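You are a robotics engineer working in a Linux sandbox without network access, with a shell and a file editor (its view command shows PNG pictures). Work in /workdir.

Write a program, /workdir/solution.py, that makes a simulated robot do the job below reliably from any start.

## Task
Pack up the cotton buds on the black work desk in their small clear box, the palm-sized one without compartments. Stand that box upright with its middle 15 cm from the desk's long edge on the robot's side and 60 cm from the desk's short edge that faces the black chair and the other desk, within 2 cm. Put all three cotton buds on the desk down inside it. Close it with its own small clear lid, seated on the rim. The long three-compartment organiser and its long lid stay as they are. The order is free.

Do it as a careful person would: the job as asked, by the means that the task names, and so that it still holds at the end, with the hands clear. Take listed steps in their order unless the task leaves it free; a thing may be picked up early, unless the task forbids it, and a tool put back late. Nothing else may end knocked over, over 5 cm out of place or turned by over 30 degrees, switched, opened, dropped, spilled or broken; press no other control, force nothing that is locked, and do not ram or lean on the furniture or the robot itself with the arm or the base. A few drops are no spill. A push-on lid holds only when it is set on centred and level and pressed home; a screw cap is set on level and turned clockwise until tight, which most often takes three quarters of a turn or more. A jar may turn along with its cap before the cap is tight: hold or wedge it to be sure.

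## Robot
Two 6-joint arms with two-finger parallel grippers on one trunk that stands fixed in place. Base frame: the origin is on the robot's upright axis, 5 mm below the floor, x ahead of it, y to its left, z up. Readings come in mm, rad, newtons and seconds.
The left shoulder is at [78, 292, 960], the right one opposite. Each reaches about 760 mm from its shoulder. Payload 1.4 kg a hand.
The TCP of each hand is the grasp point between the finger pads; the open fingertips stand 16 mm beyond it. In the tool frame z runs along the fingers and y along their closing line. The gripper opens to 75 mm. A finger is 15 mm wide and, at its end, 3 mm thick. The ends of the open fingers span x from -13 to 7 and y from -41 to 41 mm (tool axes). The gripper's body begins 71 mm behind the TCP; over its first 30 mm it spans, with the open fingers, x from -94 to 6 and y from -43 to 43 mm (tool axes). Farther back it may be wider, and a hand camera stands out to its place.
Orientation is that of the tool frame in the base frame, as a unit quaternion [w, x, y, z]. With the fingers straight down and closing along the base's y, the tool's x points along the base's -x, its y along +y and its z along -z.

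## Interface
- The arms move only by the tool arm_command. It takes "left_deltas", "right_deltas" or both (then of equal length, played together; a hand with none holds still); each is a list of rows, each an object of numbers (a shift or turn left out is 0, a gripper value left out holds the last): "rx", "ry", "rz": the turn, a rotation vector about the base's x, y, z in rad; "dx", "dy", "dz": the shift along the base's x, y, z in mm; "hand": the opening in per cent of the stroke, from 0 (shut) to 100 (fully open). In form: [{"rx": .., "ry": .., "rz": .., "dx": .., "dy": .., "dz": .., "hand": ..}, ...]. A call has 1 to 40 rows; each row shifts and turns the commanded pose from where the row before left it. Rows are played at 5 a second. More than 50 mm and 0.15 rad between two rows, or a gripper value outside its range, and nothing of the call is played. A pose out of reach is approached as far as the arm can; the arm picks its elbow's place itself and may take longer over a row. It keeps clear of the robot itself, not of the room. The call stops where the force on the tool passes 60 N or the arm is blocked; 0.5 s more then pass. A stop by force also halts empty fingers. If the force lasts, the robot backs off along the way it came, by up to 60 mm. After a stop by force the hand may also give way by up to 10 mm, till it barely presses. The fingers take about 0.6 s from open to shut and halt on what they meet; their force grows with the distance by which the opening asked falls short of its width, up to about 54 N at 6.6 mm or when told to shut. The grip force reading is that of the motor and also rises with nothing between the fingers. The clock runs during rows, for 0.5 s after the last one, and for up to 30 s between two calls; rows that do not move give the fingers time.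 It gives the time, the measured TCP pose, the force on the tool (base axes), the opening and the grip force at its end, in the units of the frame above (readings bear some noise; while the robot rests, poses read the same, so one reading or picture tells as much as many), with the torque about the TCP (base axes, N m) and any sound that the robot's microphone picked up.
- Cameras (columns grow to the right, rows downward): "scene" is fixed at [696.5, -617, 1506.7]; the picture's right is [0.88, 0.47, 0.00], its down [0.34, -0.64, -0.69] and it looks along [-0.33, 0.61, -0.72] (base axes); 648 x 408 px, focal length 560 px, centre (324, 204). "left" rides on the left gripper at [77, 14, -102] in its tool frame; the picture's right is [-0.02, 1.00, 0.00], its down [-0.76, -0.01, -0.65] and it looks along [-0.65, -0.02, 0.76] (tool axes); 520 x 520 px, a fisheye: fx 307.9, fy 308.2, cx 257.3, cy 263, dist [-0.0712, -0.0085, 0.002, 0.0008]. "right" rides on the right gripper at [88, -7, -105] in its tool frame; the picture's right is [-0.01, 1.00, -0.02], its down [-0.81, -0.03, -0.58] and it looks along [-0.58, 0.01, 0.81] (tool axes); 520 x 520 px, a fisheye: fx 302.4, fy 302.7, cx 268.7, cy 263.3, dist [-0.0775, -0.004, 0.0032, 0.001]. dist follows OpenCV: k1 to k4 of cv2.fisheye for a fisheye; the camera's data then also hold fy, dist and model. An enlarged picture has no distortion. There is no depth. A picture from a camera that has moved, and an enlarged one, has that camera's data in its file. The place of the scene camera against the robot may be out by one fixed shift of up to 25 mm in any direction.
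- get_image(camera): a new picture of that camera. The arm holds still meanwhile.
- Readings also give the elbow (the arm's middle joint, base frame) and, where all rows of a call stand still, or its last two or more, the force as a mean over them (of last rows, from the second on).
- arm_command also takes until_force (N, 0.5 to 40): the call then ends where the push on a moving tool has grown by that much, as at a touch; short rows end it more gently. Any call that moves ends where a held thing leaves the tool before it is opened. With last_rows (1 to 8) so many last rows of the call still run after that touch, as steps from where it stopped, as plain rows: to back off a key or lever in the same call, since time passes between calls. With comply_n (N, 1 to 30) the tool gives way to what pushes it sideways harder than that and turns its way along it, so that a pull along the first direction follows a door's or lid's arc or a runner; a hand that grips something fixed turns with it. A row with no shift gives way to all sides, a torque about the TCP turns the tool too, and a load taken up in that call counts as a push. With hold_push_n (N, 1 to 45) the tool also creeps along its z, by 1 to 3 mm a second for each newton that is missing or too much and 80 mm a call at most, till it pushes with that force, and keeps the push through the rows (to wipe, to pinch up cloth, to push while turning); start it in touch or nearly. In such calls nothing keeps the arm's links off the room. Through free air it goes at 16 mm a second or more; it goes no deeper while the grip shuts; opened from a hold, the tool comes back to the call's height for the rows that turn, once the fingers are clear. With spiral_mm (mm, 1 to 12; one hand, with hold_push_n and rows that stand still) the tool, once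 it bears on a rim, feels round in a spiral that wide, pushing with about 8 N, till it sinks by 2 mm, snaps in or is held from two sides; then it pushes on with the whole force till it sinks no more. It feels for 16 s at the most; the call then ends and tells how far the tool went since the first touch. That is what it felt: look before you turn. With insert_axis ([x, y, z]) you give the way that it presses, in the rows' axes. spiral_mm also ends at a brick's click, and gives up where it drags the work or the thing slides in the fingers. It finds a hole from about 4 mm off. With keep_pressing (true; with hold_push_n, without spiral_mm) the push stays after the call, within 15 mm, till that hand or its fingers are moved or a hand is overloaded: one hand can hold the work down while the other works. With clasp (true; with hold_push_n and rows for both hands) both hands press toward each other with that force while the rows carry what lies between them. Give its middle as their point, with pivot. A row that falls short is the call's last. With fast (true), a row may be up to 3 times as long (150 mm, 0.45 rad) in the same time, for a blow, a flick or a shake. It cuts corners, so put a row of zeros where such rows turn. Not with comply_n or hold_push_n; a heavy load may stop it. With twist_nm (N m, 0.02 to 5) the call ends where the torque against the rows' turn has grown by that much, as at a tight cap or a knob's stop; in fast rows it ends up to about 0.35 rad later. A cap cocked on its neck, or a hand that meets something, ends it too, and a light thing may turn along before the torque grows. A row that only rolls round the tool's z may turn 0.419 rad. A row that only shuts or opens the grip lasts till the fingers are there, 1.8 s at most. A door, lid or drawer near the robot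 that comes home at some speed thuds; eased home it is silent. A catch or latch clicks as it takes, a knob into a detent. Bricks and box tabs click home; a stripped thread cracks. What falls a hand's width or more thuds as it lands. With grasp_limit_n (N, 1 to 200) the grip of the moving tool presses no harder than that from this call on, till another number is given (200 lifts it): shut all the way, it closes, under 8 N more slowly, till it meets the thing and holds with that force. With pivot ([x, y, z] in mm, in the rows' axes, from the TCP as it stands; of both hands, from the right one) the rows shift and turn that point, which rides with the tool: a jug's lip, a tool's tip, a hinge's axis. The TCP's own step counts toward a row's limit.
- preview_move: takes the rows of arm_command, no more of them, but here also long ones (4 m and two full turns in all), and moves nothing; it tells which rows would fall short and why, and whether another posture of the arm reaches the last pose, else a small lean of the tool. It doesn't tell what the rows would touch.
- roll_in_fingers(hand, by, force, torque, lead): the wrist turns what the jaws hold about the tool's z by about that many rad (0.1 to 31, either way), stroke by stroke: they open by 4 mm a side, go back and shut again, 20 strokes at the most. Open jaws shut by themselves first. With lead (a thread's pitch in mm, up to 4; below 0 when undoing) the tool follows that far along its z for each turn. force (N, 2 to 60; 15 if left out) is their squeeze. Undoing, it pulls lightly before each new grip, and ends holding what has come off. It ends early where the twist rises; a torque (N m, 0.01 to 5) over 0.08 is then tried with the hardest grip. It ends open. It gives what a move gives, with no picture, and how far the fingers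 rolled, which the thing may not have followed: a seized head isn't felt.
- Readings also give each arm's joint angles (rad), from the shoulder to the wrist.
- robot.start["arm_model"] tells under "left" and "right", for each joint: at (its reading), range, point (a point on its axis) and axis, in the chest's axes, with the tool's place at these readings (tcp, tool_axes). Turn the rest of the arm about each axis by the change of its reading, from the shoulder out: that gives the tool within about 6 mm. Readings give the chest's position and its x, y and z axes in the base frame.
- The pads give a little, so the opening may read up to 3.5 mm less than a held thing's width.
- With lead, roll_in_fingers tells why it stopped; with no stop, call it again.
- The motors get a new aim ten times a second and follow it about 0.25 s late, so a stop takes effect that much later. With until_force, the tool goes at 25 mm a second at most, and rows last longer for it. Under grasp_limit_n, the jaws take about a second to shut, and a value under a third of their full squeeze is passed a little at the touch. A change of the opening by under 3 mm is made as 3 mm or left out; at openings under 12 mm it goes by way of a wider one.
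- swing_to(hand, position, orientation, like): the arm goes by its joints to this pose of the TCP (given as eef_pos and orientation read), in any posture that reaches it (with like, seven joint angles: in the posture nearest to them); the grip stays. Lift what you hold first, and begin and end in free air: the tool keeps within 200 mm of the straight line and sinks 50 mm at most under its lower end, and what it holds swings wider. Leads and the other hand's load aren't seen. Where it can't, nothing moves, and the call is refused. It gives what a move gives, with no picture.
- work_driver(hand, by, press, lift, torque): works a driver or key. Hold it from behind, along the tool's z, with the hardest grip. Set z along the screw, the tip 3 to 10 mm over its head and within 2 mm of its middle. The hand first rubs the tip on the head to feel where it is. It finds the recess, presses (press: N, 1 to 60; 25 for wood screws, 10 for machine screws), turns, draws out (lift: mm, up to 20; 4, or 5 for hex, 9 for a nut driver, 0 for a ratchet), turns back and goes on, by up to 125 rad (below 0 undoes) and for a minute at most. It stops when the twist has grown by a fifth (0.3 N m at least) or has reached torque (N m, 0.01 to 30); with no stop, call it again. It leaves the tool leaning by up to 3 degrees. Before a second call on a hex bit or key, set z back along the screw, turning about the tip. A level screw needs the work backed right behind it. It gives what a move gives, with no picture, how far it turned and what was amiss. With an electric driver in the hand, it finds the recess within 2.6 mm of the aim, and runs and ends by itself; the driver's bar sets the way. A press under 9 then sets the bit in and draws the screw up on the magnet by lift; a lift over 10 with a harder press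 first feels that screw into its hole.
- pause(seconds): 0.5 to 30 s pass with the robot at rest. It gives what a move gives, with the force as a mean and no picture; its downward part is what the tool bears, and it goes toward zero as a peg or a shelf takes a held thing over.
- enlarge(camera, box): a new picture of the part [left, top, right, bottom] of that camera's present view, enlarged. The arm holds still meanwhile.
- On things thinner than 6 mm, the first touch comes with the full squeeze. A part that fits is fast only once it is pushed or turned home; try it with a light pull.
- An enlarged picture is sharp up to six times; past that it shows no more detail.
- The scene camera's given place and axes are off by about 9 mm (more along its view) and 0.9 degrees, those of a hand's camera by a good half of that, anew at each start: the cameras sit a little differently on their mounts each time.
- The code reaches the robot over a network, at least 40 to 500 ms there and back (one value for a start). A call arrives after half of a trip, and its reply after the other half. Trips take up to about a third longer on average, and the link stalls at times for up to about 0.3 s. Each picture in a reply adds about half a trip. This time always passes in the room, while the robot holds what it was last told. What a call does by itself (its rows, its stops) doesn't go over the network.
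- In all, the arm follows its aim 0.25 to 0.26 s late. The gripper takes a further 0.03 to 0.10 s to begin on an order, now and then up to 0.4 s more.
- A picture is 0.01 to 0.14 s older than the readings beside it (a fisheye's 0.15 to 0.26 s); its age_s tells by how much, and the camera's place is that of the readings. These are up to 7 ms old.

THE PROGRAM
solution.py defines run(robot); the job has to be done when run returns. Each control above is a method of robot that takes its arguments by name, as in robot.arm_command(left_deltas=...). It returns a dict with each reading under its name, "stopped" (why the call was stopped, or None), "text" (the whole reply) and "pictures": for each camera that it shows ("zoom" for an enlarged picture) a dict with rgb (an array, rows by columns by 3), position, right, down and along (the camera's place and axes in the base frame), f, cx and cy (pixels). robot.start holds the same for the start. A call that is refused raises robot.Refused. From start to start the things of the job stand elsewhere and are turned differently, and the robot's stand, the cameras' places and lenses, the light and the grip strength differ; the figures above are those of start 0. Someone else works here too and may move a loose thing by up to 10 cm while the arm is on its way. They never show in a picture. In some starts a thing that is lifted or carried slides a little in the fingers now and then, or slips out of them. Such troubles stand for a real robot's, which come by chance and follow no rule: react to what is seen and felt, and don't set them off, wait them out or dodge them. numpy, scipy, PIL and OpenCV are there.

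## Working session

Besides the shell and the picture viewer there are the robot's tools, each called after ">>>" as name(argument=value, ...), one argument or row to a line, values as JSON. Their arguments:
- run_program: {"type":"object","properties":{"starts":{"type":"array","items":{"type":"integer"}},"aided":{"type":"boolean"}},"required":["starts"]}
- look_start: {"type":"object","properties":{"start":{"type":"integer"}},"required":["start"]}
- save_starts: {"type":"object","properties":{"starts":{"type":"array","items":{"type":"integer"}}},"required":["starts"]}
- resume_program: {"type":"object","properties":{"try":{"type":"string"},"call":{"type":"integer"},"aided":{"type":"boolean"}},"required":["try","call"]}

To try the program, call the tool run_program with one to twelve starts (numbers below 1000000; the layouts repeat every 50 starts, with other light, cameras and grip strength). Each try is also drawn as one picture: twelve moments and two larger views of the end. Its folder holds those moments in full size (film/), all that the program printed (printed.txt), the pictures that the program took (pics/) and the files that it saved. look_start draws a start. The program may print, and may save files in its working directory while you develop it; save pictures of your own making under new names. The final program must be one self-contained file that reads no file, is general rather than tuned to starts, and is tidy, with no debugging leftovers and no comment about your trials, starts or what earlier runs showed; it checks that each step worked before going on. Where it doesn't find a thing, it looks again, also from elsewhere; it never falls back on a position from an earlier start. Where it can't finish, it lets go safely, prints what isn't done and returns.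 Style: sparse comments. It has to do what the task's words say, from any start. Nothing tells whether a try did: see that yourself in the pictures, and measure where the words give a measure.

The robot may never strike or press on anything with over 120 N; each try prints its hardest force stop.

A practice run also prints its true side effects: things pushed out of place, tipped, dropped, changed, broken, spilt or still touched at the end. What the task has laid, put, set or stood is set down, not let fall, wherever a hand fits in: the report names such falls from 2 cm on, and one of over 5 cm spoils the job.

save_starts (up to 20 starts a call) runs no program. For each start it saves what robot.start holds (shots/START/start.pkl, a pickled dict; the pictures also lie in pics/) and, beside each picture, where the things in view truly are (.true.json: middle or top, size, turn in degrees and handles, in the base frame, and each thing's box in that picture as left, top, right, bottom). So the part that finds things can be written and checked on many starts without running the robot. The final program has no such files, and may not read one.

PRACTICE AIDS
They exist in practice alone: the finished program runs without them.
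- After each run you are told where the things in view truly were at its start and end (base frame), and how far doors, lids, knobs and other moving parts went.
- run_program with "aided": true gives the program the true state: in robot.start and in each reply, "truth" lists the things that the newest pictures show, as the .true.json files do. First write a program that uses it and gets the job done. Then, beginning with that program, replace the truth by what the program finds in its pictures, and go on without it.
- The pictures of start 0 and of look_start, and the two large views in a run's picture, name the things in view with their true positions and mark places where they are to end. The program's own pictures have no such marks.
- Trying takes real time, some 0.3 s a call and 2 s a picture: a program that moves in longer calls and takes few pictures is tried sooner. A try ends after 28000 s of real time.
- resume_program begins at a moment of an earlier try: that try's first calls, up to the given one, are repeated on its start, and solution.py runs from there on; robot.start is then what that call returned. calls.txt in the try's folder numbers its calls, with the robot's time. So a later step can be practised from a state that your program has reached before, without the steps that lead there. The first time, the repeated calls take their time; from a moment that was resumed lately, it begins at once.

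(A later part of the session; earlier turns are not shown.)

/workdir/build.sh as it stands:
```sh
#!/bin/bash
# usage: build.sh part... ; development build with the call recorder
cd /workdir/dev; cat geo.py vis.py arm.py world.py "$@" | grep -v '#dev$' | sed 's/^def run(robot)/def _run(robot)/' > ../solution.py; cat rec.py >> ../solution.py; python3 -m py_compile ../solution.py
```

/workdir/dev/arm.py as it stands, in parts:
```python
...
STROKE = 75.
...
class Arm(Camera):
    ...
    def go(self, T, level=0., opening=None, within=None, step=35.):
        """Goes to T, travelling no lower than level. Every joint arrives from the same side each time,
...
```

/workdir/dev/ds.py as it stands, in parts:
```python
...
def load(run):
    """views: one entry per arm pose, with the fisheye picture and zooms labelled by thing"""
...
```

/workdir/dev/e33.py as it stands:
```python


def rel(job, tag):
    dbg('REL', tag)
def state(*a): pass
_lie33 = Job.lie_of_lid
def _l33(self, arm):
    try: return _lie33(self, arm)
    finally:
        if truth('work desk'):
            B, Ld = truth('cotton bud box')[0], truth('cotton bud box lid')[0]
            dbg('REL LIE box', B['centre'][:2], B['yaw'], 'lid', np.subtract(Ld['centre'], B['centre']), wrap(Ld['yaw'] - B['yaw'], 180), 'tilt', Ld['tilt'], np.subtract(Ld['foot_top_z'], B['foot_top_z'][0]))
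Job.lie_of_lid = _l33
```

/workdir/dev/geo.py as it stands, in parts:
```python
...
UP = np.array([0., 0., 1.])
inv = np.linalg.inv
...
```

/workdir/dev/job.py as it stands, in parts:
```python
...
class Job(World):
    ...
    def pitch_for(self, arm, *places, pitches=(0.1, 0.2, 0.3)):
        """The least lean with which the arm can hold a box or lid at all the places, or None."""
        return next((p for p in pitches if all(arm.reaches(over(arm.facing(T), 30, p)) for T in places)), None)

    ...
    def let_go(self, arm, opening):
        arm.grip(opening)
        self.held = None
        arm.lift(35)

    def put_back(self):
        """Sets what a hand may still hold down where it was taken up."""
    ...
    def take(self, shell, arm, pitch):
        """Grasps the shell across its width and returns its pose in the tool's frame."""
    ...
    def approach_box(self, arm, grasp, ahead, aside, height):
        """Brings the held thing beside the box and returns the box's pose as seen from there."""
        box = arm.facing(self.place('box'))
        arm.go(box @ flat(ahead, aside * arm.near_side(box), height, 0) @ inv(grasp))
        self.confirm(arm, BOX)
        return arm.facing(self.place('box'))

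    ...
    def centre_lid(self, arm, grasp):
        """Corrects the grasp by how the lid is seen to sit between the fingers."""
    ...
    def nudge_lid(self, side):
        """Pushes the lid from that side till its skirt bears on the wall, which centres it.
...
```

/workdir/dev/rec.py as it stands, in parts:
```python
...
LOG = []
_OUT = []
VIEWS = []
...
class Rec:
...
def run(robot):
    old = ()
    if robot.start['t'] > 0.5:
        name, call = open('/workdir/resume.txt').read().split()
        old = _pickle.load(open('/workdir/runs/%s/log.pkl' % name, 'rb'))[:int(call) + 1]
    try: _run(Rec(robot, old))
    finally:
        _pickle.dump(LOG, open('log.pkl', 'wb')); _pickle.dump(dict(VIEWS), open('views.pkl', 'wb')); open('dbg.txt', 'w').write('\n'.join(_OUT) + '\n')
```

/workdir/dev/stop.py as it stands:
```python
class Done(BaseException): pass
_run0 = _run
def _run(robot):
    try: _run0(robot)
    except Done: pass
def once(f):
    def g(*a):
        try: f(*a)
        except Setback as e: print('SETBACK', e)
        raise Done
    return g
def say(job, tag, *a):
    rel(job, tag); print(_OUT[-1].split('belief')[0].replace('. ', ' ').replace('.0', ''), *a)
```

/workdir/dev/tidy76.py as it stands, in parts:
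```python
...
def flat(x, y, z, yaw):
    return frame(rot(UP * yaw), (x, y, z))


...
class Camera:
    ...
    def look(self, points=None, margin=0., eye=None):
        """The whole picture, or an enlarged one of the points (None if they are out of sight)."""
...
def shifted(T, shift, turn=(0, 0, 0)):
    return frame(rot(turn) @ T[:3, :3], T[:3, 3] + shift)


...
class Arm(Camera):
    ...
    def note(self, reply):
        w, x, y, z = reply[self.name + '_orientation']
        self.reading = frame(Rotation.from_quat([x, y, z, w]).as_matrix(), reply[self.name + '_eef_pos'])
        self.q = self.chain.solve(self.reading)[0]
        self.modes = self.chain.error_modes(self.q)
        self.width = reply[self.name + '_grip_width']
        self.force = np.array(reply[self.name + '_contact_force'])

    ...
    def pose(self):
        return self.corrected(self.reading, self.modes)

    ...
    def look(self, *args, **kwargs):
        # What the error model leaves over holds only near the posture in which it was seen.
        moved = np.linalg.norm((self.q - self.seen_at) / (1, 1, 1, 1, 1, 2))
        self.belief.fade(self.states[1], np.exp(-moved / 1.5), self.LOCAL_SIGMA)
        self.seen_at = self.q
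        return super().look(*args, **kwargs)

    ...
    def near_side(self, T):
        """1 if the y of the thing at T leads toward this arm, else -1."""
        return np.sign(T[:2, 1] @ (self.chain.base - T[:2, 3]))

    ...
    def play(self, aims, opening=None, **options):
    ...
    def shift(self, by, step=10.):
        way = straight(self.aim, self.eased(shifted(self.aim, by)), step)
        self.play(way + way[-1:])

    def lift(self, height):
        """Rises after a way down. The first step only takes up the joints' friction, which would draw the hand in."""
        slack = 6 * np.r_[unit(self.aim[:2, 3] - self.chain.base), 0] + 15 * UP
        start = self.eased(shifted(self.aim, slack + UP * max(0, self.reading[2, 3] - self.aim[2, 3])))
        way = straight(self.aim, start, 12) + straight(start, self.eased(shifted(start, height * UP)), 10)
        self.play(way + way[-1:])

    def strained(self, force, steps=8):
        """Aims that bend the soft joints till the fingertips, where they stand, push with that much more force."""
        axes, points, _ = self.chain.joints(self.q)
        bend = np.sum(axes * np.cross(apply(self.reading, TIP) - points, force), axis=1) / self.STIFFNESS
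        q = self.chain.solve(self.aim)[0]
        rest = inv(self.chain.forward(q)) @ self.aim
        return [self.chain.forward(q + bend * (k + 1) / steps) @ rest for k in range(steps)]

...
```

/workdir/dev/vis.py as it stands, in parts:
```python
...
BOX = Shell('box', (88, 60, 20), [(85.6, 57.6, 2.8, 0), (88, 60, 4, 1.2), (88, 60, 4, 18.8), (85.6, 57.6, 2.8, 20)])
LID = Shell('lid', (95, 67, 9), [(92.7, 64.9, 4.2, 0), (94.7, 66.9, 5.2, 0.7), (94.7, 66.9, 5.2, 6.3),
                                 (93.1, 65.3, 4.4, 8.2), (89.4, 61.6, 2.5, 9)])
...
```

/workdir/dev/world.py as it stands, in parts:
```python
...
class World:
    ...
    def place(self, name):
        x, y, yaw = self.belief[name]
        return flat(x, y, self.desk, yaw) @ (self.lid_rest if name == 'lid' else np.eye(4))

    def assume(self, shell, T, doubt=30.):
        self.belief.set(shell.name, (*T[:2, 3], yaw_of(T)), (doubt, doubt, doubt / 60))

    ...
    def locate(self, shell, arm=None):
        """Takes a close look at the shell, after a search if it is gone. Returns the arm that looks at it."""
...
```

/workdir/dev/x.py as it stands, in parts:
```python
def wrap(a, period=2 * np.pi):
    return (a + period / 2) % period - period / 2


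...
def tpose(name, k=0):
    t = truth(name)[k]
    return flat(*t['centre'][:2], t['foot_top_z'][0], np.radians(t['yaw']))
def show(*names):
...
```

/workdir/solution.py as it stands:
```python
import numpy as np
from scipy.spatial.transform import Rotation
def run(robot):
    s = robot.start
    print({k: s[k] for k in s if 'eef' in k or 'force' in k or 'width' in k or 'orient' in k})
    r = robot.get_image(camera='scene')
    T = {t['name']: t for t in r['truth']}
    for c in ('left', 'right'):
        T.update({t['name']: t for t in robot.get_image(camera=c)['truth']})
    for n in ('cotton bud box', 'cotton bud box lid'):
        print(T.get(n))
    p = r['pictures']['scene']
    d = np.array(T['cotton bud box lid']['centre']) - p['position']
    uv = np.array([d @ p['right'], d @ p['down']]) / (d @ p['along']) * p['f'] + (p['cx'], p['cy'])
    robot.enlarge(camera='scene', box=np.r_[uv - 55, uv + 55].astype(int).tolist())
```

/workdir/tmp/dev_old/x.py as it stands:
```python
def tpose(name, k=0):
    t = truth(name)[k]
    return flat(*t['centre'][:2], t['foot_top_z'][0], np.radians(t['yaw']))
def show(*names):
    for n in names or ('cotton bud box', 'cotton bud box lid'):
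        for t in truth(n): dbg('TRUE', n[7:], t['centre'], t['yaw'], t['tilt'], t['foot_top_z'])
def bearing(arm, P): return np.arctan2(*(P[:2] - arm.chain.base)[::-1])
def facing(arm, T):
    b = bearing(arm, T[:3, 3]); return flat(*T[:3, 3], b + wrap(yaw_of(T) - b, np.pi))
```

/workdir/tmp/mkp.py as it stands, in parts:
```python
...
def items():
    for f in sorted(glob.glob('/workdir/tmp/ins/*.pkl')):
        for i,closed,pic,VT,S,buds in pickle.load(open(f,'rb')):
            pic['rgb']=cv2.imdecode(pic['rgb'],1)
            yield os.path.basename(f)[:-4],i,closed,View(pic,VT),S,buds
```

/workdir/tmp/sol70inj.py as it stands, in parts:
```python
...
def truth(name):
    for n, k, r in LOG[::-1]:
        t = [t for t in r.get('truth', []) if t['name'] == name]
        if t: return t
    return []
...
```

```bash
cd /workdir && cat > dev/e34.py <<'E'
_JOB = []
_init34 = Job.__init__
def _i34(self, robot):
    _init34(self, robot); _JOB[:] = [self]
Job.__init__ = _i34
_run34 = _run
def borrowed(robot, name):
    """Job with the calibration of another try of the same start."""
    keep = LOG[:]
    old = _pickle.load(open('/workdir/runs/%s/log.pkl' % name, 'rb'))
    del LOG[:]
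    try: _run34(Rec(None, old))
    except EndOfLog: pass
    print('replayed', len(LOG), len(old))
    LOG[:] = keep; del _OUT[:], VIEWS[:]
    job = _JOB[0]
    for c in job.arms + [job.scene]: c.robot = robot
    for a in job.arms: a.note(robot.start); a.aim = a.reading; a.parked = a.reading[2, 3] > 950
    return job
E
cat > dev/e35.py <<'E'
def _run(robot):
    job = borrowed(robot, '080_start42')
    arm = job.left
    job.scene.look()
    job.assume(LID, tpose('cotton bud box lid'))
    state(job, 'S', arm); print(_OUT[-1])
    h = np.array([np.cos(np.radians(50)), np.sin(np.radians(50)), 0])
    for k in range(7):
        way = arm.strained(0.5 * h - 4 * UP, 2)
        arm.play(way + way[-1:] * 3)
        state(job, 'P', arm); print(_OUT[-1])
E
sed -i "s/    if robot.start\['t'\] > 0.5:/    if robot.start['t'] > 0.5 and open('\/workdir\/resume.txt').read().strip():/" dev/rec.py; : > resume.txt
sed -n 1,4p dev/e33.py; cat > dev/e34pre.py <<'E'
_rel, _state = rel, state
E
cat > dev/e34post.py <<'E'
_borrowed = borrowed
def borrowed(robot, name):
    global rel, state
    job = _borrowed(robot, name); rel, state = _rel, _state
    return job
E
./build.sh x.py job.py e34pre.py e33.py e34.py e34post.py e35.py
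```

```text
def rel(job, tag):
    dbg('REL', tag)
```

>>> resume_program(
  try="078_start42",
  call=379,
  aided=true,
)

```text
start 42: the program ran to its end; ended at 1029 s after 16 calls; force stops 0; side effects: bud box tipped; bud box lid is still touched; picture: runs/082_start42/film.png
truly, at the start (base frame, mm): cotton bud box middle [425.0, -257.0, 763.0], turned -3.0 degrees; work desk top [736.0, 31.0, 753.0], turned -91.0 degrees; cotton bud middle [553.0, 216.0, 755.0], turned -42.0 degrees; cotton bud middle [412.0, -52.0, 755.0], turned 125.0 degrees; cotton bud middle [646.0, 118.0, 755.0], turned -170.0 degrees; cotton bud box lid middle [654.0, -6.0, 758.0], turned 2.0 degrees
truly, at the end (base frame, mm): cotton bud box middle [493.0, 201.0, 796.0], turned 51.0 degrees; work desk top [736.0, 31.0, 753.0], turned -91.0 degrees; cotton bud middle [501.0, 193.0, 790.0], turned 51.0 degrees; cotton bud middle [480.0, 210.0, 790.0], turned 45.0 degrees; cotton bud middle [488.0, 204.0, 790.0], turned -129.0 degrees; cotton bud box lid middle [499.0, 209.0, 802.0], turned 50.0 degrees; practice tile middle [678.0, 318.0, 758.0], turned -50.0 degrees; clear box lid middle [883.0, 109.0, 760.0], turned -93.0 degrees; nail lamp middle [741.0, 527.0, 798.0], turned -91.0 degrees; pink bead pouch middle [814.0, -48.0, 757.0]
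VERDICT goal [4. 5.] buds 3 lid [ 0.  0. 10.] 0 setbacks 0 sets 1 presses 1
replayed 289 289
[2] STATE S [493.0, 200.0, 796.0] tilts 59 56 foot 753.0 rel [-3.3  0.5 12. ] [-4. -0. 23.] tcp [ 470. -259.  808.] 66.7
[4] STATE P [493.0, 200.0, 796.0] tilts 59 56 foot 753.0 rel [-0.9  0.2 12.2] [-3.  3. 26.] tcp [ 473. -264.  806.] 66.7
[6] STATE P [492.0, 200.0, 796.0] tilts 58 56 foot 753.0 rel [ 0.5 -0.4 12.2] [-2.  1. 28.] tcp [ 477. -254.  803.] 66.7
[8] STATE P [493.0, 201.0, 796.0] tilts 58 56 foot 753.0 rel [-0.2 -0.3 11. ] [-3.  0. 31.] tcp [ 477. -252.  798.] 66.7
[10] STATE P [493.0, 201.0, 796.0] tilts 58 56 foot 753.0 rel [ 0.2  0.5 11.6] [-5.  2. 34.] tcp [ 482. -244.  796.] 66.7
[12] STATE P [493.0, 201.0, 796.0] tilts 59 56 foot 753.0 rel [-0.   0.5 11.6] [-5.  2. 36.] tcp [ 482. -244.  795.] 66.7
[14] STATE P [493.0, 201.0, 796.0] tilts 59 57 foot 753.0 rel [-0.   0.5 11.6] [-5.  2. 38.] tcp [ 482. -244.  794.] 66.7
[16] STATE P [493.0, 201.0, 796.0] tilts 59 57 foot 753.0 rel [ 0.   0.4 11.7] [-6.  4. 43.] tcp [ 478. -253.  793.] 66.7
```

```bash
cd /workdir && cp dev/job.py dev/job76.py && cat > dev/e36.py <<'E'
Job.fill_box = lambda self: bool(self.locate(BOX))
_lay36 = Job.lay_lid
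def local(self, arm):
    B, Ld = truth('cotton bud box')[0], truth('cotton bud box lid')[0]
    R = arm.facing(tpose('cotton bud box'))[:3, :3]
    return (R.T @ np.subtract(Ld['centre'], B['centre'])).round().astype(int).tolist(), int(wrap(Ld['yaw'] - B['yaw'], 180)), Ld['tilt']
@once
def cycles(self, arm):
    sign = None
    for k, off in enumerate([-8] * 8 + [-3.5] * 8):
        if k:
            self.locate(LID, arm)
            self.assume(BOX, shifted(self.place('lid'), np.subtract(truth('cotton bud box')[0]['centre'], truth('cotton bud box lid')[0]['centre']), UP * np.radians(-local(self, arm)[1])), 5)
            print('N', *local(self, arm), end=' ')
        grasp = self.take(LID, arm, self.pitch_for(arm, self.place('lid'), self.place('box')) or 0.35)
        self.lid_lifted, self.worker = True, arm
        arm.lift(max(12, self.desk + 26 - (arm.pose @ grasp)[2, 3]))
        try:
            box = self.approach_box(arm, grasp, 15, 84, 30)
        except Setback:
            print('FOLLOWS', truth('cotton bud box')[0]['foot_top_z'][0] - truth('work desk')[0]['top'][2], end=' ')
            self.put_back(); self.locate(LID, arm)
            self.nudge_lid(-arm.facing(self.place('lid'))[:3, 0] * (1, 1, 0)); self.locate(LID, arm)
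            print('X', *local(self, arm))
            return
        grasp = self.centre_lid(arm, grasp)
        sign = -sign if sign else arm.near_side(box)
        arm.go(box @ flat(off, 3.5 * sign, 24, 0) @ inv(grasp), arm.pose[2, 3] + 16, within=1.2)
        arm.shift(-5 * UP, 2)
        self.assume(LID, arm.pose @ grasp)
        self.let_go(arm, STROKE)
        print('|' if k != 8 else '||', end=' ')
        self.nudge_lid(sign * box[:3, 1])
Job.lay_lid = cycles
def rel(*a): pass
E
./build.sh x.py job.py stop.py e36.py
```

```text
(no output)
```

>>> run_program(
  starts=[327,117,101,51,121,42,304,308,300,302,309,312],
  aided=true,
)

```text
start 327: the program ran to its end; ended at 286 s after 105 calls; force stops 0; side effects: none; picture: runs/083_start327/film.png
truly, at the start (base frame, mm): cotton bud box middle [520.0, -187.0, 769.0], turned 11.0 degrees; work desk top [729.0, 129.0, 760.0], turned -84.0 degrees; cotton bud middle [464.0, 349.0, 762.0], turned 126.0 degrees; cotton bud middle [386.0, 57.0, 762.0], turned 88.0 degrees; cotton bud middle [676.0, 253.0, 762.0], turned 48.0 degrees; cotton bud box lid middle [582.0, -16.0, 764.0], turned -17.0 degrees; practice tile middle [663.0, 465.0, 764.0], turned -9.0 degrees
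truly, at the end (base frame, mm): cotton bud box middle [466.0, -129.0, 769.0], turned 6.0 degrees; work desk top [729.0, 129.0, 760.0], turned -84.0 degrees; cotton bud middle [464.0, 349.0, 762.0], turned 126.0 degrees; cotton bud middle [386.0, 57.0, 762.0], turned 88.0 degrees; cotton bud middle [676.0, 253.0, 762.0], turned 48.0 degrees; cotton bud box lid middle [463.0, -52.0, 764.0], turned -12.0 degrees; sixty second key middle [641.0, 577.0, 849.0], slid to -0.0 (shut 0.0, open 2.0); thirty second key middle [632.0, 660.0, 849.0], slid to -0.0 (shut 0.0, open 2.0); practice tile middle [663.0, 465.0, 764.0], turned -9.0 degrees
truly, parts that move: sixty second key slides from 0 (shut) to 2 (open) mm: -0 at the start, -0 to -0 on the way, -0 at the end; thirty second key slides from 0 (shut) to 2 (open) mm: -0 at the start, -0 to -0 on the way, -0 at the end
SETBACK the lid lay too near the box

start 117: the program ran to its end; ended at 365 s after 121 calls; force stops 0; side effects: none; picture: runs/083_start117/film.png
truly, at the start (base frame, mm): cotton bud box middle [405.0, -206.0, 759.0], turned 1.0 degrees; work desk top [639.0, 141.0, 749.0], turned -84.0 degrees; cotton bud middle [408.0, 309.0, 751.0], turned -114.0 degrees; cotton bud middle [353.0, -100.0, 751.0], turned -76.0 degrees; cotton bud middle [559.0, 142.0, 751.0], turned -9.0 degrees; cotton bud box lid middle [589.0, 38.0, 753.0], turned 153.0 degrees
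truly, at the end (base frame, mm): cotton bud box middle [433.0, 90.0, 759.0], turned 6.0 degrees; work desk top [639.0, 141.0, 749.0], turned -84.0 degrees; cotton bud middle [408.0, 309.0, 751.0], turned -114.0 degrees; cotton bud middle [353.0, -100.0, 751.0], turned -76.0 degrees; cotton bud middle [527.0, 193.0, 751.0], turned -25.0 degrees; cotton bud box lid middle [535.0, 148.0, 753.0], turned 155.0 degrees; sixty second key middle [551.0, 589.0, 839.0], slid to -0.0 (shut 0.0, open 2.0); thirty second key middle [543.0, 672.0, 839.0], slid to -0.0 (shut 0.0, open 2.0); nail lamp middle [581.0, 634.0, 794.0], turned -84.0 degrees; practice tile middle [606.0, 466.0, 754.0], turned 2.0 degrees
truly, parts that move: sixty second key slides from 0 (shut) to 2 (open) mm: -0 at the start, -0 to -0 on the way, -0 at the end; thirty second key slides from 0 (shut) to 2 (open) mm: -0 at the start, -0 to -0 on the way, -0 at the end
SETBACK the fingers missed the lid

start 101: the program ran to its end; ended at 234 s after 93 calls; force stops 0; side effects: none; picture: runs/083_start101/film.png
truly, at the start (base frame, mm): cotton bud box middle [401.0, -124.0, 768.0], turned -3.0 degrees; work desk top [652.0, 47.0, 758.0], turned -91.0 degrees; cotton bud middle [428.0, 196.0, 760.0], turned -139.0 degrees; cotton bud middle [357.0, -3.0, 760.0], turned 64.0 degrees; cotton bud middle [586.0, 70.0, 760.0], turned 91.0 degrees; cotton bud box lid middle [582.0, -150.0, 763.0], turned 29.0 degrees; practice tile middle [559.0, 397.0, 763.0], turned -18.0 degrees; nail sticker sheet middle [658.0, -317.0, 759.0], its own corners [[635.0, -363.0, 758.0], [696.0, -352.0, 758.0], [681.0, -271.0, 758.0], [620.0, -283.0, 758.0]], 100% lying open
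truly, at the end (base frame, mm): cotton bud box middle [397.0, -156.0, 768.0], turned 2.0 degrees; work desk top [652.0, 47.0, 758.0], turned -91.0 degrees; cotton bud middle [428.0, 196.0, 760.0], turned -139.0 degrees; cotton bud middle [357.0, -3.0, 760.0], turned 64.0 degrees; cotton bud middle [586.0, 70.0, 760.0], turned 91.0 degrees; cotton bud box lid middle [396.0, -225.0, 763.0], turned 4.0 degrees; practice tile middle [559.0, 397.0, 763.0], turned -18.0 degrees; sixty second key middle [616.0, 502.0, 848.0], slid to -0.0 (shut 0.0, open 2.0); thirty second key middle [617.0, 586.0, 848.0], slid to -0.0 (shut 0.0, open 2.0); nail lamp middle [651.0, 544.0, 803.0], turned -91.0 degrees
truly, parts that move: sixty second key slides from 0 (shut) to 2 (open) mm: -0 at the start, -0 to -0 on the way, -0 at the end; thirty second key slides from 0 (shut) to 2 (open) mm: -0 at the start, -0 to -0 on the way, -0 at the end
| N [-12, 0, 12] 0 4 | N [-10, -9, 14] -5 6 SETBACK the fingers missed the lid

start 51: the program ran to its end; ended at 817 s after 346 calls; force stops 0; side effects: none; picture: runs/083_start51/film.png
truly, at the start (base frame, mm): cotton bud box middle [401.0, -124.0, 768.0], turned -3.0 degrees; work desk top [652.0, 47.0, 758.0], turned -91.0 degrees; cotton bud middle [428.0, 196.0, 760.0], turned -139.0 degrees; cotton bud middle [357.0, -3.0, 760.0], turned 64.0 degrees; cotton bud middle [586.0, 70.0, 760.0], turned 91.0 degrees; cotton bud box lid middle [582.0, -150.0, 763.0], turned 29.0 degrees; practice tile middle [559.0, 397.0, 763.0], turned -18.0 degrees
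truly, at the end (base frame, mm): cotton bud box middle [387.0, -155.0, 768.0], turned -7.0 degrees; work desk top [652.0, 47.0, 758.0], turned -91.0 degrees; cotton bud middle [428.0, 196.0, 760.0], turned -139.0 degrees; cotton bud middle [357.0, -3.0, 760.0], turned 64.0 degrees; cotton bud middle [586.0, 70.0, 760.0], turned 91.0 degrees; cotton bud box lid middle [382.0, -155.0, 780.0], turned -7.0 degrees; practice tile middle [559.0, 397.0, 763.0], turned -18.0 degrees; sixty second key middle [616.0, 502.0, 848.0], slid to -0.0 (shut 0.0, open 2.0); thirty second key middle [617.0, 586.0, 848.0], slid to -0.0 (shut 0.0, open 2.0); nail lamp middle [651.0, 544.0, 803.0], turned -91.0 degrees
truly, parts that move: sixty second key slides from 0 (shut) to 2 (open) mm: -0 at the start, -0 to -0 on the way, -0 at the end; thirty second key slides from 0 (shut) to 2 (open) mm: -0 at the start, -0 to -0 on the way, -0 at the end
| N [-9, 0, 12] 0 4 | N [-12, -19, 13] -15 7 | N [-9, 8, 14] 3 6 | N [-7, 0, 12] 0 4 | N [-11, 0, 12] 0 4 | N [-11, -1, 12] 0 4 | N [-17, 21, 13] 9 8 | N [-13, -1, 12] 0 4 || N [-7, 0, 12] 0 3 | N [-5, -3, 15] -9 0 | N [-6, 8, 14] 2 6 | N [-4, 0, 12] 0 3 | N [-14, 4, 15] 13 0 | N [-7, -1, 12] 0 4 | N [-5, 0, 12] 0 3 |

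start 121: the program ran to its end; ended at 374 s after 136 calls; force stops 0; side effects: none; picture: runs/083_start121/film.png
truly, at the start (base frame, mm): cotton bud box middle [442.0, -271.0, 768.0], turned -5.0 degrees; work desk top [699.0, 34.0, 758.0], turned -93.0 degrees; cotton bud middle [409.0, 229.0, 760.0], turned 145.0 degrees; cotton bud middle [368.0, -177.0, 760.0], turned -118.0 degrees; cotton bud middle [576.0, 229.0, 760.0], turned 117.0 degrees; cotton bud box lid middle [631.0, 31.0, 762.0], turned -153.0 degrees
truly, at the end (base frame, mm): cotton bud box middle [430.0, 44.0, 768.0], turned -2.0 degrees; work desk top [699.0, 34.0, 758.0], turned -93.0 degrees; cotton bud middle [409.0, 229.0, 760.0], turned 145.0 degrees; cotton bud middle [368.0, -177.0, 760.0], turned -118.0 degrees; cotton bud middle [576.0, 229.0, 760.0], turned 117.0 degrees; cotton bud box lid middle [418.0, 31.0, 781.0], turned 179.0 degrees; sixty second key middle [682.0, 490.0, 848.0], slid to -0.0 (shut 0.0, open 2.0); practice tile middle [639.0, 346.0, 763.0], turned -40.0 degrees
truly, parts that move: sixty second key slides from 0 (shut) to 2 (open) mm: -0 at the start, -0 to -0 on the way, -0 at the end; thirty second key slides from 0 (shut) to 2 (open) mm: -0 at the start, -0 to -0 on the way, -0 at the end
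| N [-14, -9, 13] -8 7 SETBACK the fingers missed the lid

start 42: the program ran to its end; ended at 676 s after 268 calls; force stops 0; side effects: none; picture: runs/083_start42/film.png
truly, at the start (base frame, mm): cotton bud box middle [425.0, -257.0, 763.0], turned -3.0 degrees; work desk top [736.0, 31.0, 753.0], turned -91.0 degrees; cotton bud middle [553.0, 216.0, 755.0], turned -42.0 degrees; cotton bud middle [412.0, -52.0, 755.0], turned 125.0 degrees; cotton bud middle [646.0, 118.0, 755.0], turned -170.0 degrees; cotton bud box lid middle [654.0, -6.0, 758.0], turned 2.0 degrees
truly, at the end (base frame, mm): cotton bud box middle [410.0, -237.0, 763.0], turned -25.0 degrees; work desk top [736.0, 31.0, 753.0], turned -91.0 degrees; cotton bud middle [553.0, 216.0, 755.0], turned -42.0 degrees; cotton bud middle [412.0, -52.0, 755.0], turned 125.0 degrees; cotton bud middle [646.0, 118.0, 755.0], turned -170.0 degrees; cotton bud box lid middle [440.0, -170.0, 758.0], turned -25.0 degrees; sixty second key middle [706.0, 486.0, 843.0], slid to -0.0 (shut 0.0, open 2.0)
truly, parts that move: sixty second key slides from 0 (shut) to 2 (open) mm: -0 at the start, -0 to -0 on the way, -0 at the end; thirty second key slides from 0 (shut) to 2 (open) mm: -0 at the start, -0 to -0 on the way, -0 at the end
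| N [-10, 0, 12] 0 4 | N [-17, -14, 13] -12 7 | N [-9, 0, 12] 0 4 | N [-14, -6, 14] -4 6 | N [-12, 1, 12] 0 4 | N [-21, -10, 13] -14 7 | N [-13, 1, 12] 0 4 | N [-3, 64, -5] 0 0 SETBACK the fingers missed the lid

start 304: the program ran to its end; ended at 835 s after 372 calls; force stops 0; side effects: none; picture: runs/083_start304/film.png
truly, at the start (base frame, mm): cotton bud box middle [416.0, -318.0, 758.0], turned -1.0 degrees; work desk top [682.0, 13.0, 748.0], turned -94.0 degrees; cotton bud middle [376.0, 94.0, 750.0], turned 142.0 degrees; cotton bud middle [397.0, -155.0, 750.0], turned -81.0 degrees; cotton bud middle [591.0, 96.0, 750.0], turned 161.0 degrees; cotton bud box lid middle [589.0, -108.0, 752.0], turned 150.0 degrees; nail sticker sheet middle [668.0, -352.0, 748.0], its own corners [[643.0, -396.0, 748.0], [704.0, -388.0, 748.0], [694.0, -307.0, 748.0], [632.0, -315.0, 748.0]], 100% lying open
truly, at the end (base frame, mm): cotton bud box middle [429.0, -290.0, 758.0], turned -10.0 degrees; work desk top [682.0, 13.0, 748.0], turned -94.0 degrees; cotton bud middle [376.0, 94.0, 750.0], turned 142.0 degrees; cotton bud middle [397.0, -155.0, 750.0], turned -81.0 degrees; cotton bud middle [591.0, 96.0, 750.0], turned 161.0 degrees; cotton bud box lid middle [424.0, -289.0, 770.0], turned 170.0 degrees; sixty second key middle [671.0, 469.0, 838.0], slid to -0.0 (shut 0.0, open 2.0); thirty second key middle [676.0, 553.0, 838.0], slid to -0.0 (shut 0.0, open 2.0)
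truly, parts that move: sixty second key slides from 0 (shut) to 2 (open) mm: -0 at the start, -0 to -0 on the way, -0 at the end; thirty second key slides from 0 (shut) to 2 (open) mm: -0 at the start, -0 to -0 on the way, -0 at the end
| N [-8, 2, 14] -1 6 | N [-8, 1, 11] 0 4 | N [-12, 2, 14] -1 6 | N [-10, 1, 11] 0 4 | N [-9, 4, 14] -1 6 | N [-8, 1, 11] 0 4 | N [-9, -1, 11] 0 4 | N [-16, -2, 14] 4 0 || N [-2, -1, 12] 0 3 | N [-2, 1, 12] 0 3 | N [-5, -1, 12] 0 3 | N [-5, -6, 14] 1 6 | N [-3, 0, 12] 0 3 | N [-2, -4, 14] 0 6 | N [-4, 0, 12] 0 3 |

start 308: the program ran to its end; ended at 377 s after 130 calls; force stops 0; side effects: none; picture: runs/083_start308/film.png
truly, at the start (base frame, mm): cotton bud box middle [441.0, -249.0, 758.0], turned 0.0 degrees; work desk top [706.0, 50.0, 748.0], turned -89.0 degrees; cotton bud middle [407.0, 234.0, 750.0], turned -3.0 degrees; cotton bud middle [435.0, -169.0, 750.0], turned -131.0 degrees; cotton bud middle [684.0, 153.0, 750.0], turned -81.0 degrees; cotton bud box lid middle [670.0, -28.0, 753.0], turned -104.0 degrees
truly, at the end (base frame, mm): cotton bud box middle [442.0, -189.0, 758.0], turned -4.0 degrees; work desk top [706.0, 50.0, 748.0], turned -89.0 degrees; cotton bud middle [407.0, 234.0, 750.0], turned -3.0 degrees; cotton bud middle [442.0, -138.0, 750.0], turned -168.0 degrees; cotton bud middle [684.0, 153.0, 750.0], turned -81.0 degrees; cotton bud box lid middle [432.0, -188.0, 770.0], turned 176.0 degrees; sixty second key middle [662.0, 504.0, 838.0], slid to -0.0 (shut 0.0, open 2.0); thirty second key middle [661.0, 588.0, 838.0], slid to -0.0 (shut 0.0, open 2.0)
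truly, parts that move: sixty second key slides from 0 (shut) to 2 (open) mm: -0 at the start, -0 to -0 on the way, -0 at the end; thirty second key slides from 0 (shut) to 2 (open) mm: -0 at the start, -0 to -0 on the way, -0 at the end
| N [-8, 1, 12] 0 4 SETBACK stopped in row 5 (right hand): the held thing left the tool; the commanded pose is now the measured one

start 300: the program ran to its end; ended at 316 s after 127 calls; force stops 0; side effects: none; picture: runs/083_start300/film.png
truly, at the start (base frame, mm): cotton bud box middle [475.0, -127.0, 765.0], turned 4.0 degrees; work desk top [731.0, 139.0, 755.0], turned -87.0 degrees; cotton bud middle [407.0, 264.0, 757.0], turned -177.0 degrees; cotton bud middle [415.0, -27.0, 757.0], turned -77.0 degrees; cotton bud middle [514.0, 349.0, 757.0], turned 104.0 degrees; cotton bud box lid middle [588.0, -124.0, 760.0], turned -56.0 degrees
truly, at the end (base frame, mm): cotton bud box middle [494.0, -121.0, 765.0], turned 3.0 degrees; work desk top [731.0, 139.0, 755.0], turned -87.0 degrees; cotton bud middle [407.0, 264.0, 757.0], turned -177.0 degrees; cotton bud middle [415.0, -27.0, 757.0], turned -77.0 degrees; cotton bud middle [514.0, 349.0, 757.0], turned 104.0 degrees; cotton bud box lid middle [485.0, -121.0, 777.0], turned 2.0 degrees; practice tile middle [598.0, 454.0, 760.0], turned 40.0 degrees; sixty second key middle [669.0, 591.0, 845.0], slid to -0.0 (shut 0.0, open 2.0)
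truly, parts that move: sixty second key slides from 0 (shut) to 2 (open) mm: -0 at the start, -0 to -0 on the way, -0 at the end
| N [-9, -1, 12] -1 4 FOLLOWS 5.0 X [-9, 0, 12] -1 4

start 302: the program ran to its end; ended at 1059 s after 405 calls; force stops 0; side effects: none; picture: runs/083_start302/film.png
truly, at the start (base frame, mm): cotton bud box middle [472.0, -126.0, 762.0], turned -2.0 degrees; work desk top [710.0, -6.0, 752.0], turned -92.0 degrees; cotton bud middle [387.0, 225.0, 754.0], turned -58.0 degrees; cotton bud middle [397.0, 28.0, 754.0], turned 155.0 degrees; cotton bud middle [637.0, 214.0, 754.0], turned -149.0 degrees; cotton bud box lid middle [674.0, -108.0, 757.0], turned -126.0 degrees; practice tile middle [656.0, 317.0, 757.0], turned 23.0 degrees; sixty second key middle [688.0, 450.0, 842.0], slid to -0.0 (shut 0.0, open 2.0)
truly, at the end (base frame, mm): cotton bud box middle [441.0, -141.0, 762.0], turned -7.0 degrees; work desk top [710.0, -6.0, 752.0], turned -92.0 degrees; cotton bud middle [387.0, 225.0, 754.0], turned -58.0 degrees; cotton bud middle [397.0, 28.0, 754.0], turned 155.0 degrees; cotton bud middle [637.0, 214.0, 754.0], turned -149.0 degrees; cotton bud box lid middle [437.0, -141.0, 777.0], turned 173.0 degrees; thirty second key middle [692.0, 534.0, 842.0], slid to -0.0 (shut 0.0, open 2.0)
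truly, parts that move: sixty second key slides from 0 (shut) to 2 (open) mm: -0 at the start, -0 to -0 on the way, -0 at the end; thirty second key slides from 0 (shut) to 2 (open) mm: -0 at the start, -0 to -0 on the way, -0 at the end
| N [-11, 1, 12] 0 4 | N [-14, -3, 14] -4 6 | N [-12, 4, 14] 5 6 | N [-7, -1, 12] 0 3 | N [-14, 1, 12] 0 4 | N [-16, 0, 12] 0 4 | N [-11, 1, 12] 0 4 | N [-18, -3, 14] -7 6 || N [-5, 0, 12] 0 3 | N [-5, -1, 12] 0 3 | N [-7, 0, 12] 0 3 | N [-5, 0, 12] 0 3 | N [-8, 4, 14] 3 6 | N [-4, 0, 12] 0 3 | N [-4, -1, 15] 1 5 FOLLOWS 7.0 X [-4, 0, 15] 0 5

start 309: the program ran to its end; ended at 744 s after 335 calls; force stops 1, the hardest at 60 N; side effects: none; picture: runs/083_start309/film.png
truly, at the start (base frame, mm): cotton bud box middle [376.0, -143.0, 758.0], turned -1.0 degrees; work desk top [652.0, 134.0, 748.0], turned -86.0 degrees; cotton bud middle [318.0, 172.0, 750.0], turned -79.0 degrees; cotton bud middle [338.0, 47.0, 750.0], turned 167.0 degrees; cotton bud middle [386.0, 288.0, 750.0], turned -74.0 degrees; cotton bud box lid middle [616.0, -107.0, 752.0], turned 23.0 degrees; nail sticker sheet middle [684.0, -229.0, 749.0], its own corners [[665.0, -276.0, 748.0], [725.0, -261.0, 748.0], [704.0, -181.0, 748.0], [644.0, -197.0, 748.0]], 100% lying open
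truly, at the end (base frame, mm): cotton bud box middle [454.0, -231.0, 758.0], turned 2.0 degrees; work desk top [652.0, 134.0, 748.0], turned -86.0 degrees; cotton bud middle [318.0, 172.0, 750.0], turned -79.0 degrees; cotton bud middle [338.0, 47.0, 750.0], turned 167.0 degrees; cotton bud middle [386.0, 288.0, 750.0], turned -74.0 degrees; cotton bud box lid middle [450.0, -234.0, 772.0], turned 1.0 degrees; sixty second key middle [582.0, 585.0, 838.0], slid to -0.0 (shut 0.0, open 2.0); thirty second key middle [576.0, 669.0, 838.0], slid to -0.0 (shut 0.0, open 2.0); practice tile middle [610.0, 432.0, 753.0], turned 49.0 degrees; nail lamp middle [613.0, 629.0, 793.0], turned -86.0 degrees
truly, parts that move: sixty second key slides from 0 (shut) to 2 (open) mm: -0 at the start, -0 to -0 on the way, -0 at the end; thirty second key slides from 0 (shut) to 2 (open) mm: -0 at the start, -0 to -0 on the way, -0 at the end
| N [-7, 0, 12] 0 4 | N [-8, -1, 12] 0 4 | N [-9, 1, 12] 0 4 | N [-9, -1, 12] 0 4 | N [-9, 1, 12] 0 4 | N [-15, -1, 11] 0 4 | N [-9, 0, 12] 0 4 | N [-12, 0, 12] 0 4 || N [-14, 0, 12] 0 4 | N [-8, 5, 14] 0 6 | N [-4, 1, 12] 0 3 | N [-5, -1, 12] 0 3 | SETBACK stopped in row 3 (right hand): the force on the tool passed its limit at 60 N (the readings are from after the stop); the commanded pose is now the measured one

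start 312: the program ran to its end; ended at 332 s after 142 calls; force stops 0; side effects: none; picture: runs/083_start312/film.png
truly, at the start (base frame, mm): cotton bud box middle [336.0, -239.0, 760.0], turned 3.0 degrees; work desk top [650.0, 59.0, 750.0], turned -89.0 degrees; cotton bud middle [342.0, 238.0, 752.0], turned -171.0 degrees; cotton bud middle [339.0, 61.0, 752.0], turned 43.0 degrees; cotton bud middle [421.0, 217.0, 752.0], turned 132.0 degrees; cotton bud box lid middle [538.0, -183.0, 754.0], turned -39.0 degrees; nail sticker sheet middle [667.0, -305.0, 750.0], its own corners [[645.0, -352.0, 750.0], [706.0, -339.0, 750.0], [688.0, -259.0, 750.0], [628.0, -272.0, 750.0]], 100% lying open; practice tile middle [556.0, 407.0, 755.0], turned -26.0 degrees
truly, at the end (base frame, mm): cotton bud box middle [434.0, -93.0, 760.0], turned 13.0 degrees; work desk top [650.0, 59.0, 750.0], turned -89.0 degrees; cotton bud middle [342.0, 238.0, 752.0], turned -171.0 degrees; cotton bud middle [339.0, 61.0, 752.0], turned 43.0 degrees; cotton bud middle [421.0, 217.0, 752.0], turned 132.0 degrees; cotton bud box lid middle [423.0, -105.0, 773.0], turned 12.0 degrees; sixty second key middle [600.0, 513.0, 840.0], slid to -0.0 (shut 0.0, open 2.0); practice tile middle [556.0, 407.0, 755.0], turned -26.0 degrees; thirty second key middle [598.0, 597.0, 840.0], slid to -0.0 (shut 0.0, open 2.0); nail lamp middle [633.0, 555.0, 795.0], turned -89.0 degrees
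truly, parts that move: sixty second key slides from 0 (shut) to 2 (open) mm: -0 at the start, -0 to -0 on the way, -0 at the end; thirty second key slides from 0 (shut) to 2 (open) mm: -0 at the start, -0 to -0 on the way, -0 at the end
| N [-8, 0, 12] 0 4 | N [-11, 0, 11] 0 4 | N [-21, 0, 11] 0 4 | N [-11, 0, 11] 0 4 SETBACK the fingers missed the lid
```

```bash
cd /workdir && mkdir -p tmp/cal && cat > tmp/mkcal.py <<'E'
import sys, pickle, importlib.util, io, contextlib
name = sys.argv[1]
spec = importlib.util.spec_from_file_location('sol', '/workdir/runs/%s/solution.py' % name)
m = importlib.util.module_from_spec(spec); spec.loader.exec_module(m)
J = []
init = m.Job.__init__
def f(self, robot):
    init(self, robot); J.append(self)
m.Job.__init__ = f
old = pickle.load(open('/workdir/runs/%s/log.pkl' % name, 'rb'))[:int(sys.argv[2]) + 1]
with contextlib.redirect_stdout(io.StringIO()):
    try: m._run(m.Rec(None, old))
    except m.EndOfLog: pass
j = J[0]
pickle.dump((j.belief.x, j.belief.cov, j.belief.slots, [a.name for a in j.studied], j.worker and j.worker.name, j.lid_rest), open('/workdir/tmp/cal/%s.pkl' % name, 'wb'))
print(name, len(m.LOG), len(old), [a.name for a in j.studied], j.worker and j.worker.name, {k: len(v) for k, v in j.belief.slots.items()}, m._OUT[-1][:80], old[-1][2]['t'])
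E
grep -E "LIE|REL" runs/055_start51/dbg.txt | sed 's/  */ /g' | cut -c1-110 | head -12; tail -4 runs/083_start300/dbg.txt | cut -c1-100; grep -n "see right lid\|see left lid" runs/083_start300/dbg.txt | tail -1; grep -n "see right lid\|see left lid" runs/083_start302/dbg.txt | tail -1; nproc
```

```text
[97] REL FREE box [383.0, -119.0] 0.0 lid [-4. -4. 14.] 0.0 tilt 6 [14. 35.] belief [-2. -0.]
[102] REL NUDGE box [415.0, -119.0] 1.0 lid [ 2. -10. 14.] -7.0 tilt 7 [13. 34.] belief [2. 5.]
[110] LIE [11.77 11.59 11.58] 18.49 [ 2.26 -6.16 56.62]
[115] REL NUDGE box [381.0, -109.0] -12.0 lid [ -3. -11. 12.] -1.0 tilt 6 [14. 30.] belief [-5. -6.]
[131] LIE [ 7.37 11.43 9.41] 17.07 [-2.49 -6.03 56.63]
[136] REL NUDGE box [388.0, -74.0] -10.0 lid [ -2. -12. 12.] -1.0 tilt 6 [14. 30.] belief [-1. 5.]
[143] REL PRESSED box [388.0, -74.0] -10.0 lid [ -2. -11. 12.] -1.0 tilt 6 [14. 29.] belief [-2. -1.]
[126] see right lid 0.78 [-1.71 -0.55] [17.19 -0.05 -3.37]
[126]    moved 0.73
[126]    misfit 0.73 err [ 3.25 -2.11  1.76 -0.2 ]
[127] go [0.92 1.83 8.96] 3.4
227:[126] see right lid 0.78 [-1.71 -0.55] [17.19 -0.05 -3.37]
604:[404] see right lid 0.85 [-0.74  0.47] [19.25  3.06 -3.36]
2
```

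```bash
cd /workdir && grep -E "SETBACK|FOLL|see (right|left) (lid|box)|TAKE|pushed|unreach" runs/083_start300/dbg.txt | tail -8 | cut -c1-100; tail -3 runs/083_start300/calls.txt; grep -E "SETBACK|FOLL|see (right|left) (lid|box)|TAKE|pushed|unreach" runs/083_start302/dbg.txt | tail -8 | cut -c1-100
( python3 tmp/mkcal.py 080_start42 260; python3 tmp/mkcal.py 072_start327 309; python3 tmp/mkcal.py 058_start117 264; python3 tmp/mkcal.py 058_start101 217; python3 tmp/mkcal.py 083_start302 404 ) > tmp/c1.txt 2>&1 &
( python3 tmp/mkcal.py 058_start51 204; python3 tmp/mkcal.py 052_start121 243; python3 tmp/mkcal.py 055_start51 143; python3 tmp/mkcal.py 070_start218 384;  python3 tmp/mkcal.py 083_start300 126; python3 tmp/mkcal.py 071_start261 206 ) > tmp/c2.txt 2>&1; wait; cat tmp/c1.txt tmp/c2.txt | sed 's/{.*}//' | cut -c1-200
```

```text
[95] see right box 0.79 [ 0.64 -0.1 ] [-0.02 -0.02  0.4 ]
[102]    pushed right 0.1 12.39
[106] see right lid 0.73 [-2.57  3.2 ] [17.76 -1.44 -4.26]
[110] TAKE lid right 0.1 66.7 [-0.57  0.88 15.77] [-3.9 -1.9  1.8]
[113] see right box NOT
[120] see right lid 0.75 [0.43 2.86] [17.58 -0.94 -4.13]
[122]    pushed right 0.1 7.16
[126] see right lid 0.78 [-1.71 -0.55] [17.19 -0.05 -3.37]
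125 309.5 s arm_command
126 309.6 s enlarge
127 316.0 s arm_command
[373] see right box 0.84 [0.46 0.39] [0.07 0.1  0.  ]
[380]    pushed right 0.1 8.66
[384] see right lid 0.76 [-1.83 -0.47] [19.07  4.09 -3.25]
[388] TAKE lid right 0.1 67.0 [-1.38 -1.48 13.58] [-0.8 -0.2  2.1]
[391] see right box NOT
[398] see right lid 0.77 [-0.27 -1.49] [19.36  2.9  -3.28]
[400]    pushed right 0.1 9.57
[404] see right lid 0.85 [-0.74  0.47] [19.25  3.06 -3.36]
Traceback (most recent call last):
  File "/workdir/tmp/mkcal.py", line 16, in <module>
    print(name, len(m.LOG), len(old), [a.name for a in j.studied], j.worker and j.worker.name, , m._OUT[-1][:80], old[-1][2]['t'])
                                                                                                                                                                ~~~~~~~~~~^^^^^
KeyError: 't'
Traceback (most recent call last):
  File "/workdir/tmp/mkcal.py", line 16, in <module>
    print(name, len(m.LOG), len(old), [a.name for a in j.studied], j.worker and j.worker.name, , m._OUT[-1][:80], old[-1][2]['t'])
                                                                                                                                                                ~~~~~~~~~~^^^^^
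KeyError: 't'
Traceback (most recent call last):
  File "/workdir/tmp/mkcal.py", line 16, in <module>
    print(name, len(m.LOG), len(old), [a.name for a in j.studied], j.worker and j.worker.name, , m._OUT[-1][:80], old[-1][2]['t'])
                                                                                                                                                                ~~~~~~~~~~^^^^^
KeyError: 't'
Traceback (most recent call last):
  File "/workdir/tmp/mkcal.py", line 16, in <module>
    print(name, len(m.LOG), len(old), [a.name for a in j.studied], j.worker and j.worker.name, , m._OUT[-1][:80], old[-1][2]['t'])
                                                                                                                                                                ~~~~~~~~~~^^^^^
KeyError: 't'
Traceback (most recent call last):
  File "/workdir/tmp/mkcal.py", line 16, in <module>
    print(name, len(m.LOG), len(old), [a.name for a in j.studied], j.worker and j.worker.name, , m._OUT[-1][:80], old[-1][2]['t'])
                                                                                                                                                                ~~~~~~~~~~^^^^^
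KeyError: 't'
Traceback (most recent call last):
  File "/workdir/tmp/mkcal.py", line 16, in <module>
    print(name, len(m.LOG), len(old), [a.name for a in j.studied], j.worker and j.worker.name, , m._OUT[-1][:80], old[-1][2]['t'])
                                                                                                                                                                ~~~~~~~~~~^^^^^
KeyError: 't'
Traceback (most recent call last):
  File "/workdir/tmp/mkcal.py", line 16, in <module>
    print(name, len(m.LOG), len(old), [a.name for a in j.studied], j.worker and j.worker.name, , m._OUT[-1][:80], old[-1][2]['t'])
                                                                                                                                                                ~~~~~~~~~~^^^^^
KeyError: 't'
Traceback (most recent call last):
  File "/workdir/tmp/mkcal.py", line 16, in <module>
    print(name, len(m.LOG), len(old), [a.name for a in j.studied], j.worker and j.worker.name, , m._OUT[-1][:80], old[-1][2]['t'])
                                                                                                                                                                ~~~~~~~~~~^^^^^
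KeyError: 't'
Traceback (most recent call last):
  File "/workdir/tmp/mkcal.py", line 16, in <module>
    print(name, len(m.LOG), len(old), [a.name for a in j.studied], j.worker and j.worker.name, , m._OUT[-1][:80], old[-1][2]['t'])
                                                                                                                                                                ~~~~~~~~~~^^^^^
KeyError: 't'
Traceback (most recent call last):
  File "/workdir/tmp/mkcal.py", line 16, in <module>
    print(name, len(m.LOG), len(old), [a.name for a in j.studied], j.worker and j.worker.name, , m._OUT[-1][:80], old[-1][2]['t'])
                                                                                                                                                                ~~~~~~~~~~^^^^^
KeyError: 't'
Traceback (most recent call last):
  File "/workdir/tmp/mkcal.py", line 16, in <module>
    print(name, len(m.LOG), len(old), [a.name for a in j.studied], j.worker and j.worker.name, , m._OUT[-1][:80], old[-1][2]['t'])
                                                                                                                                                                ~~~~~~~~~~^^^^^
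KeyError: 't'
```

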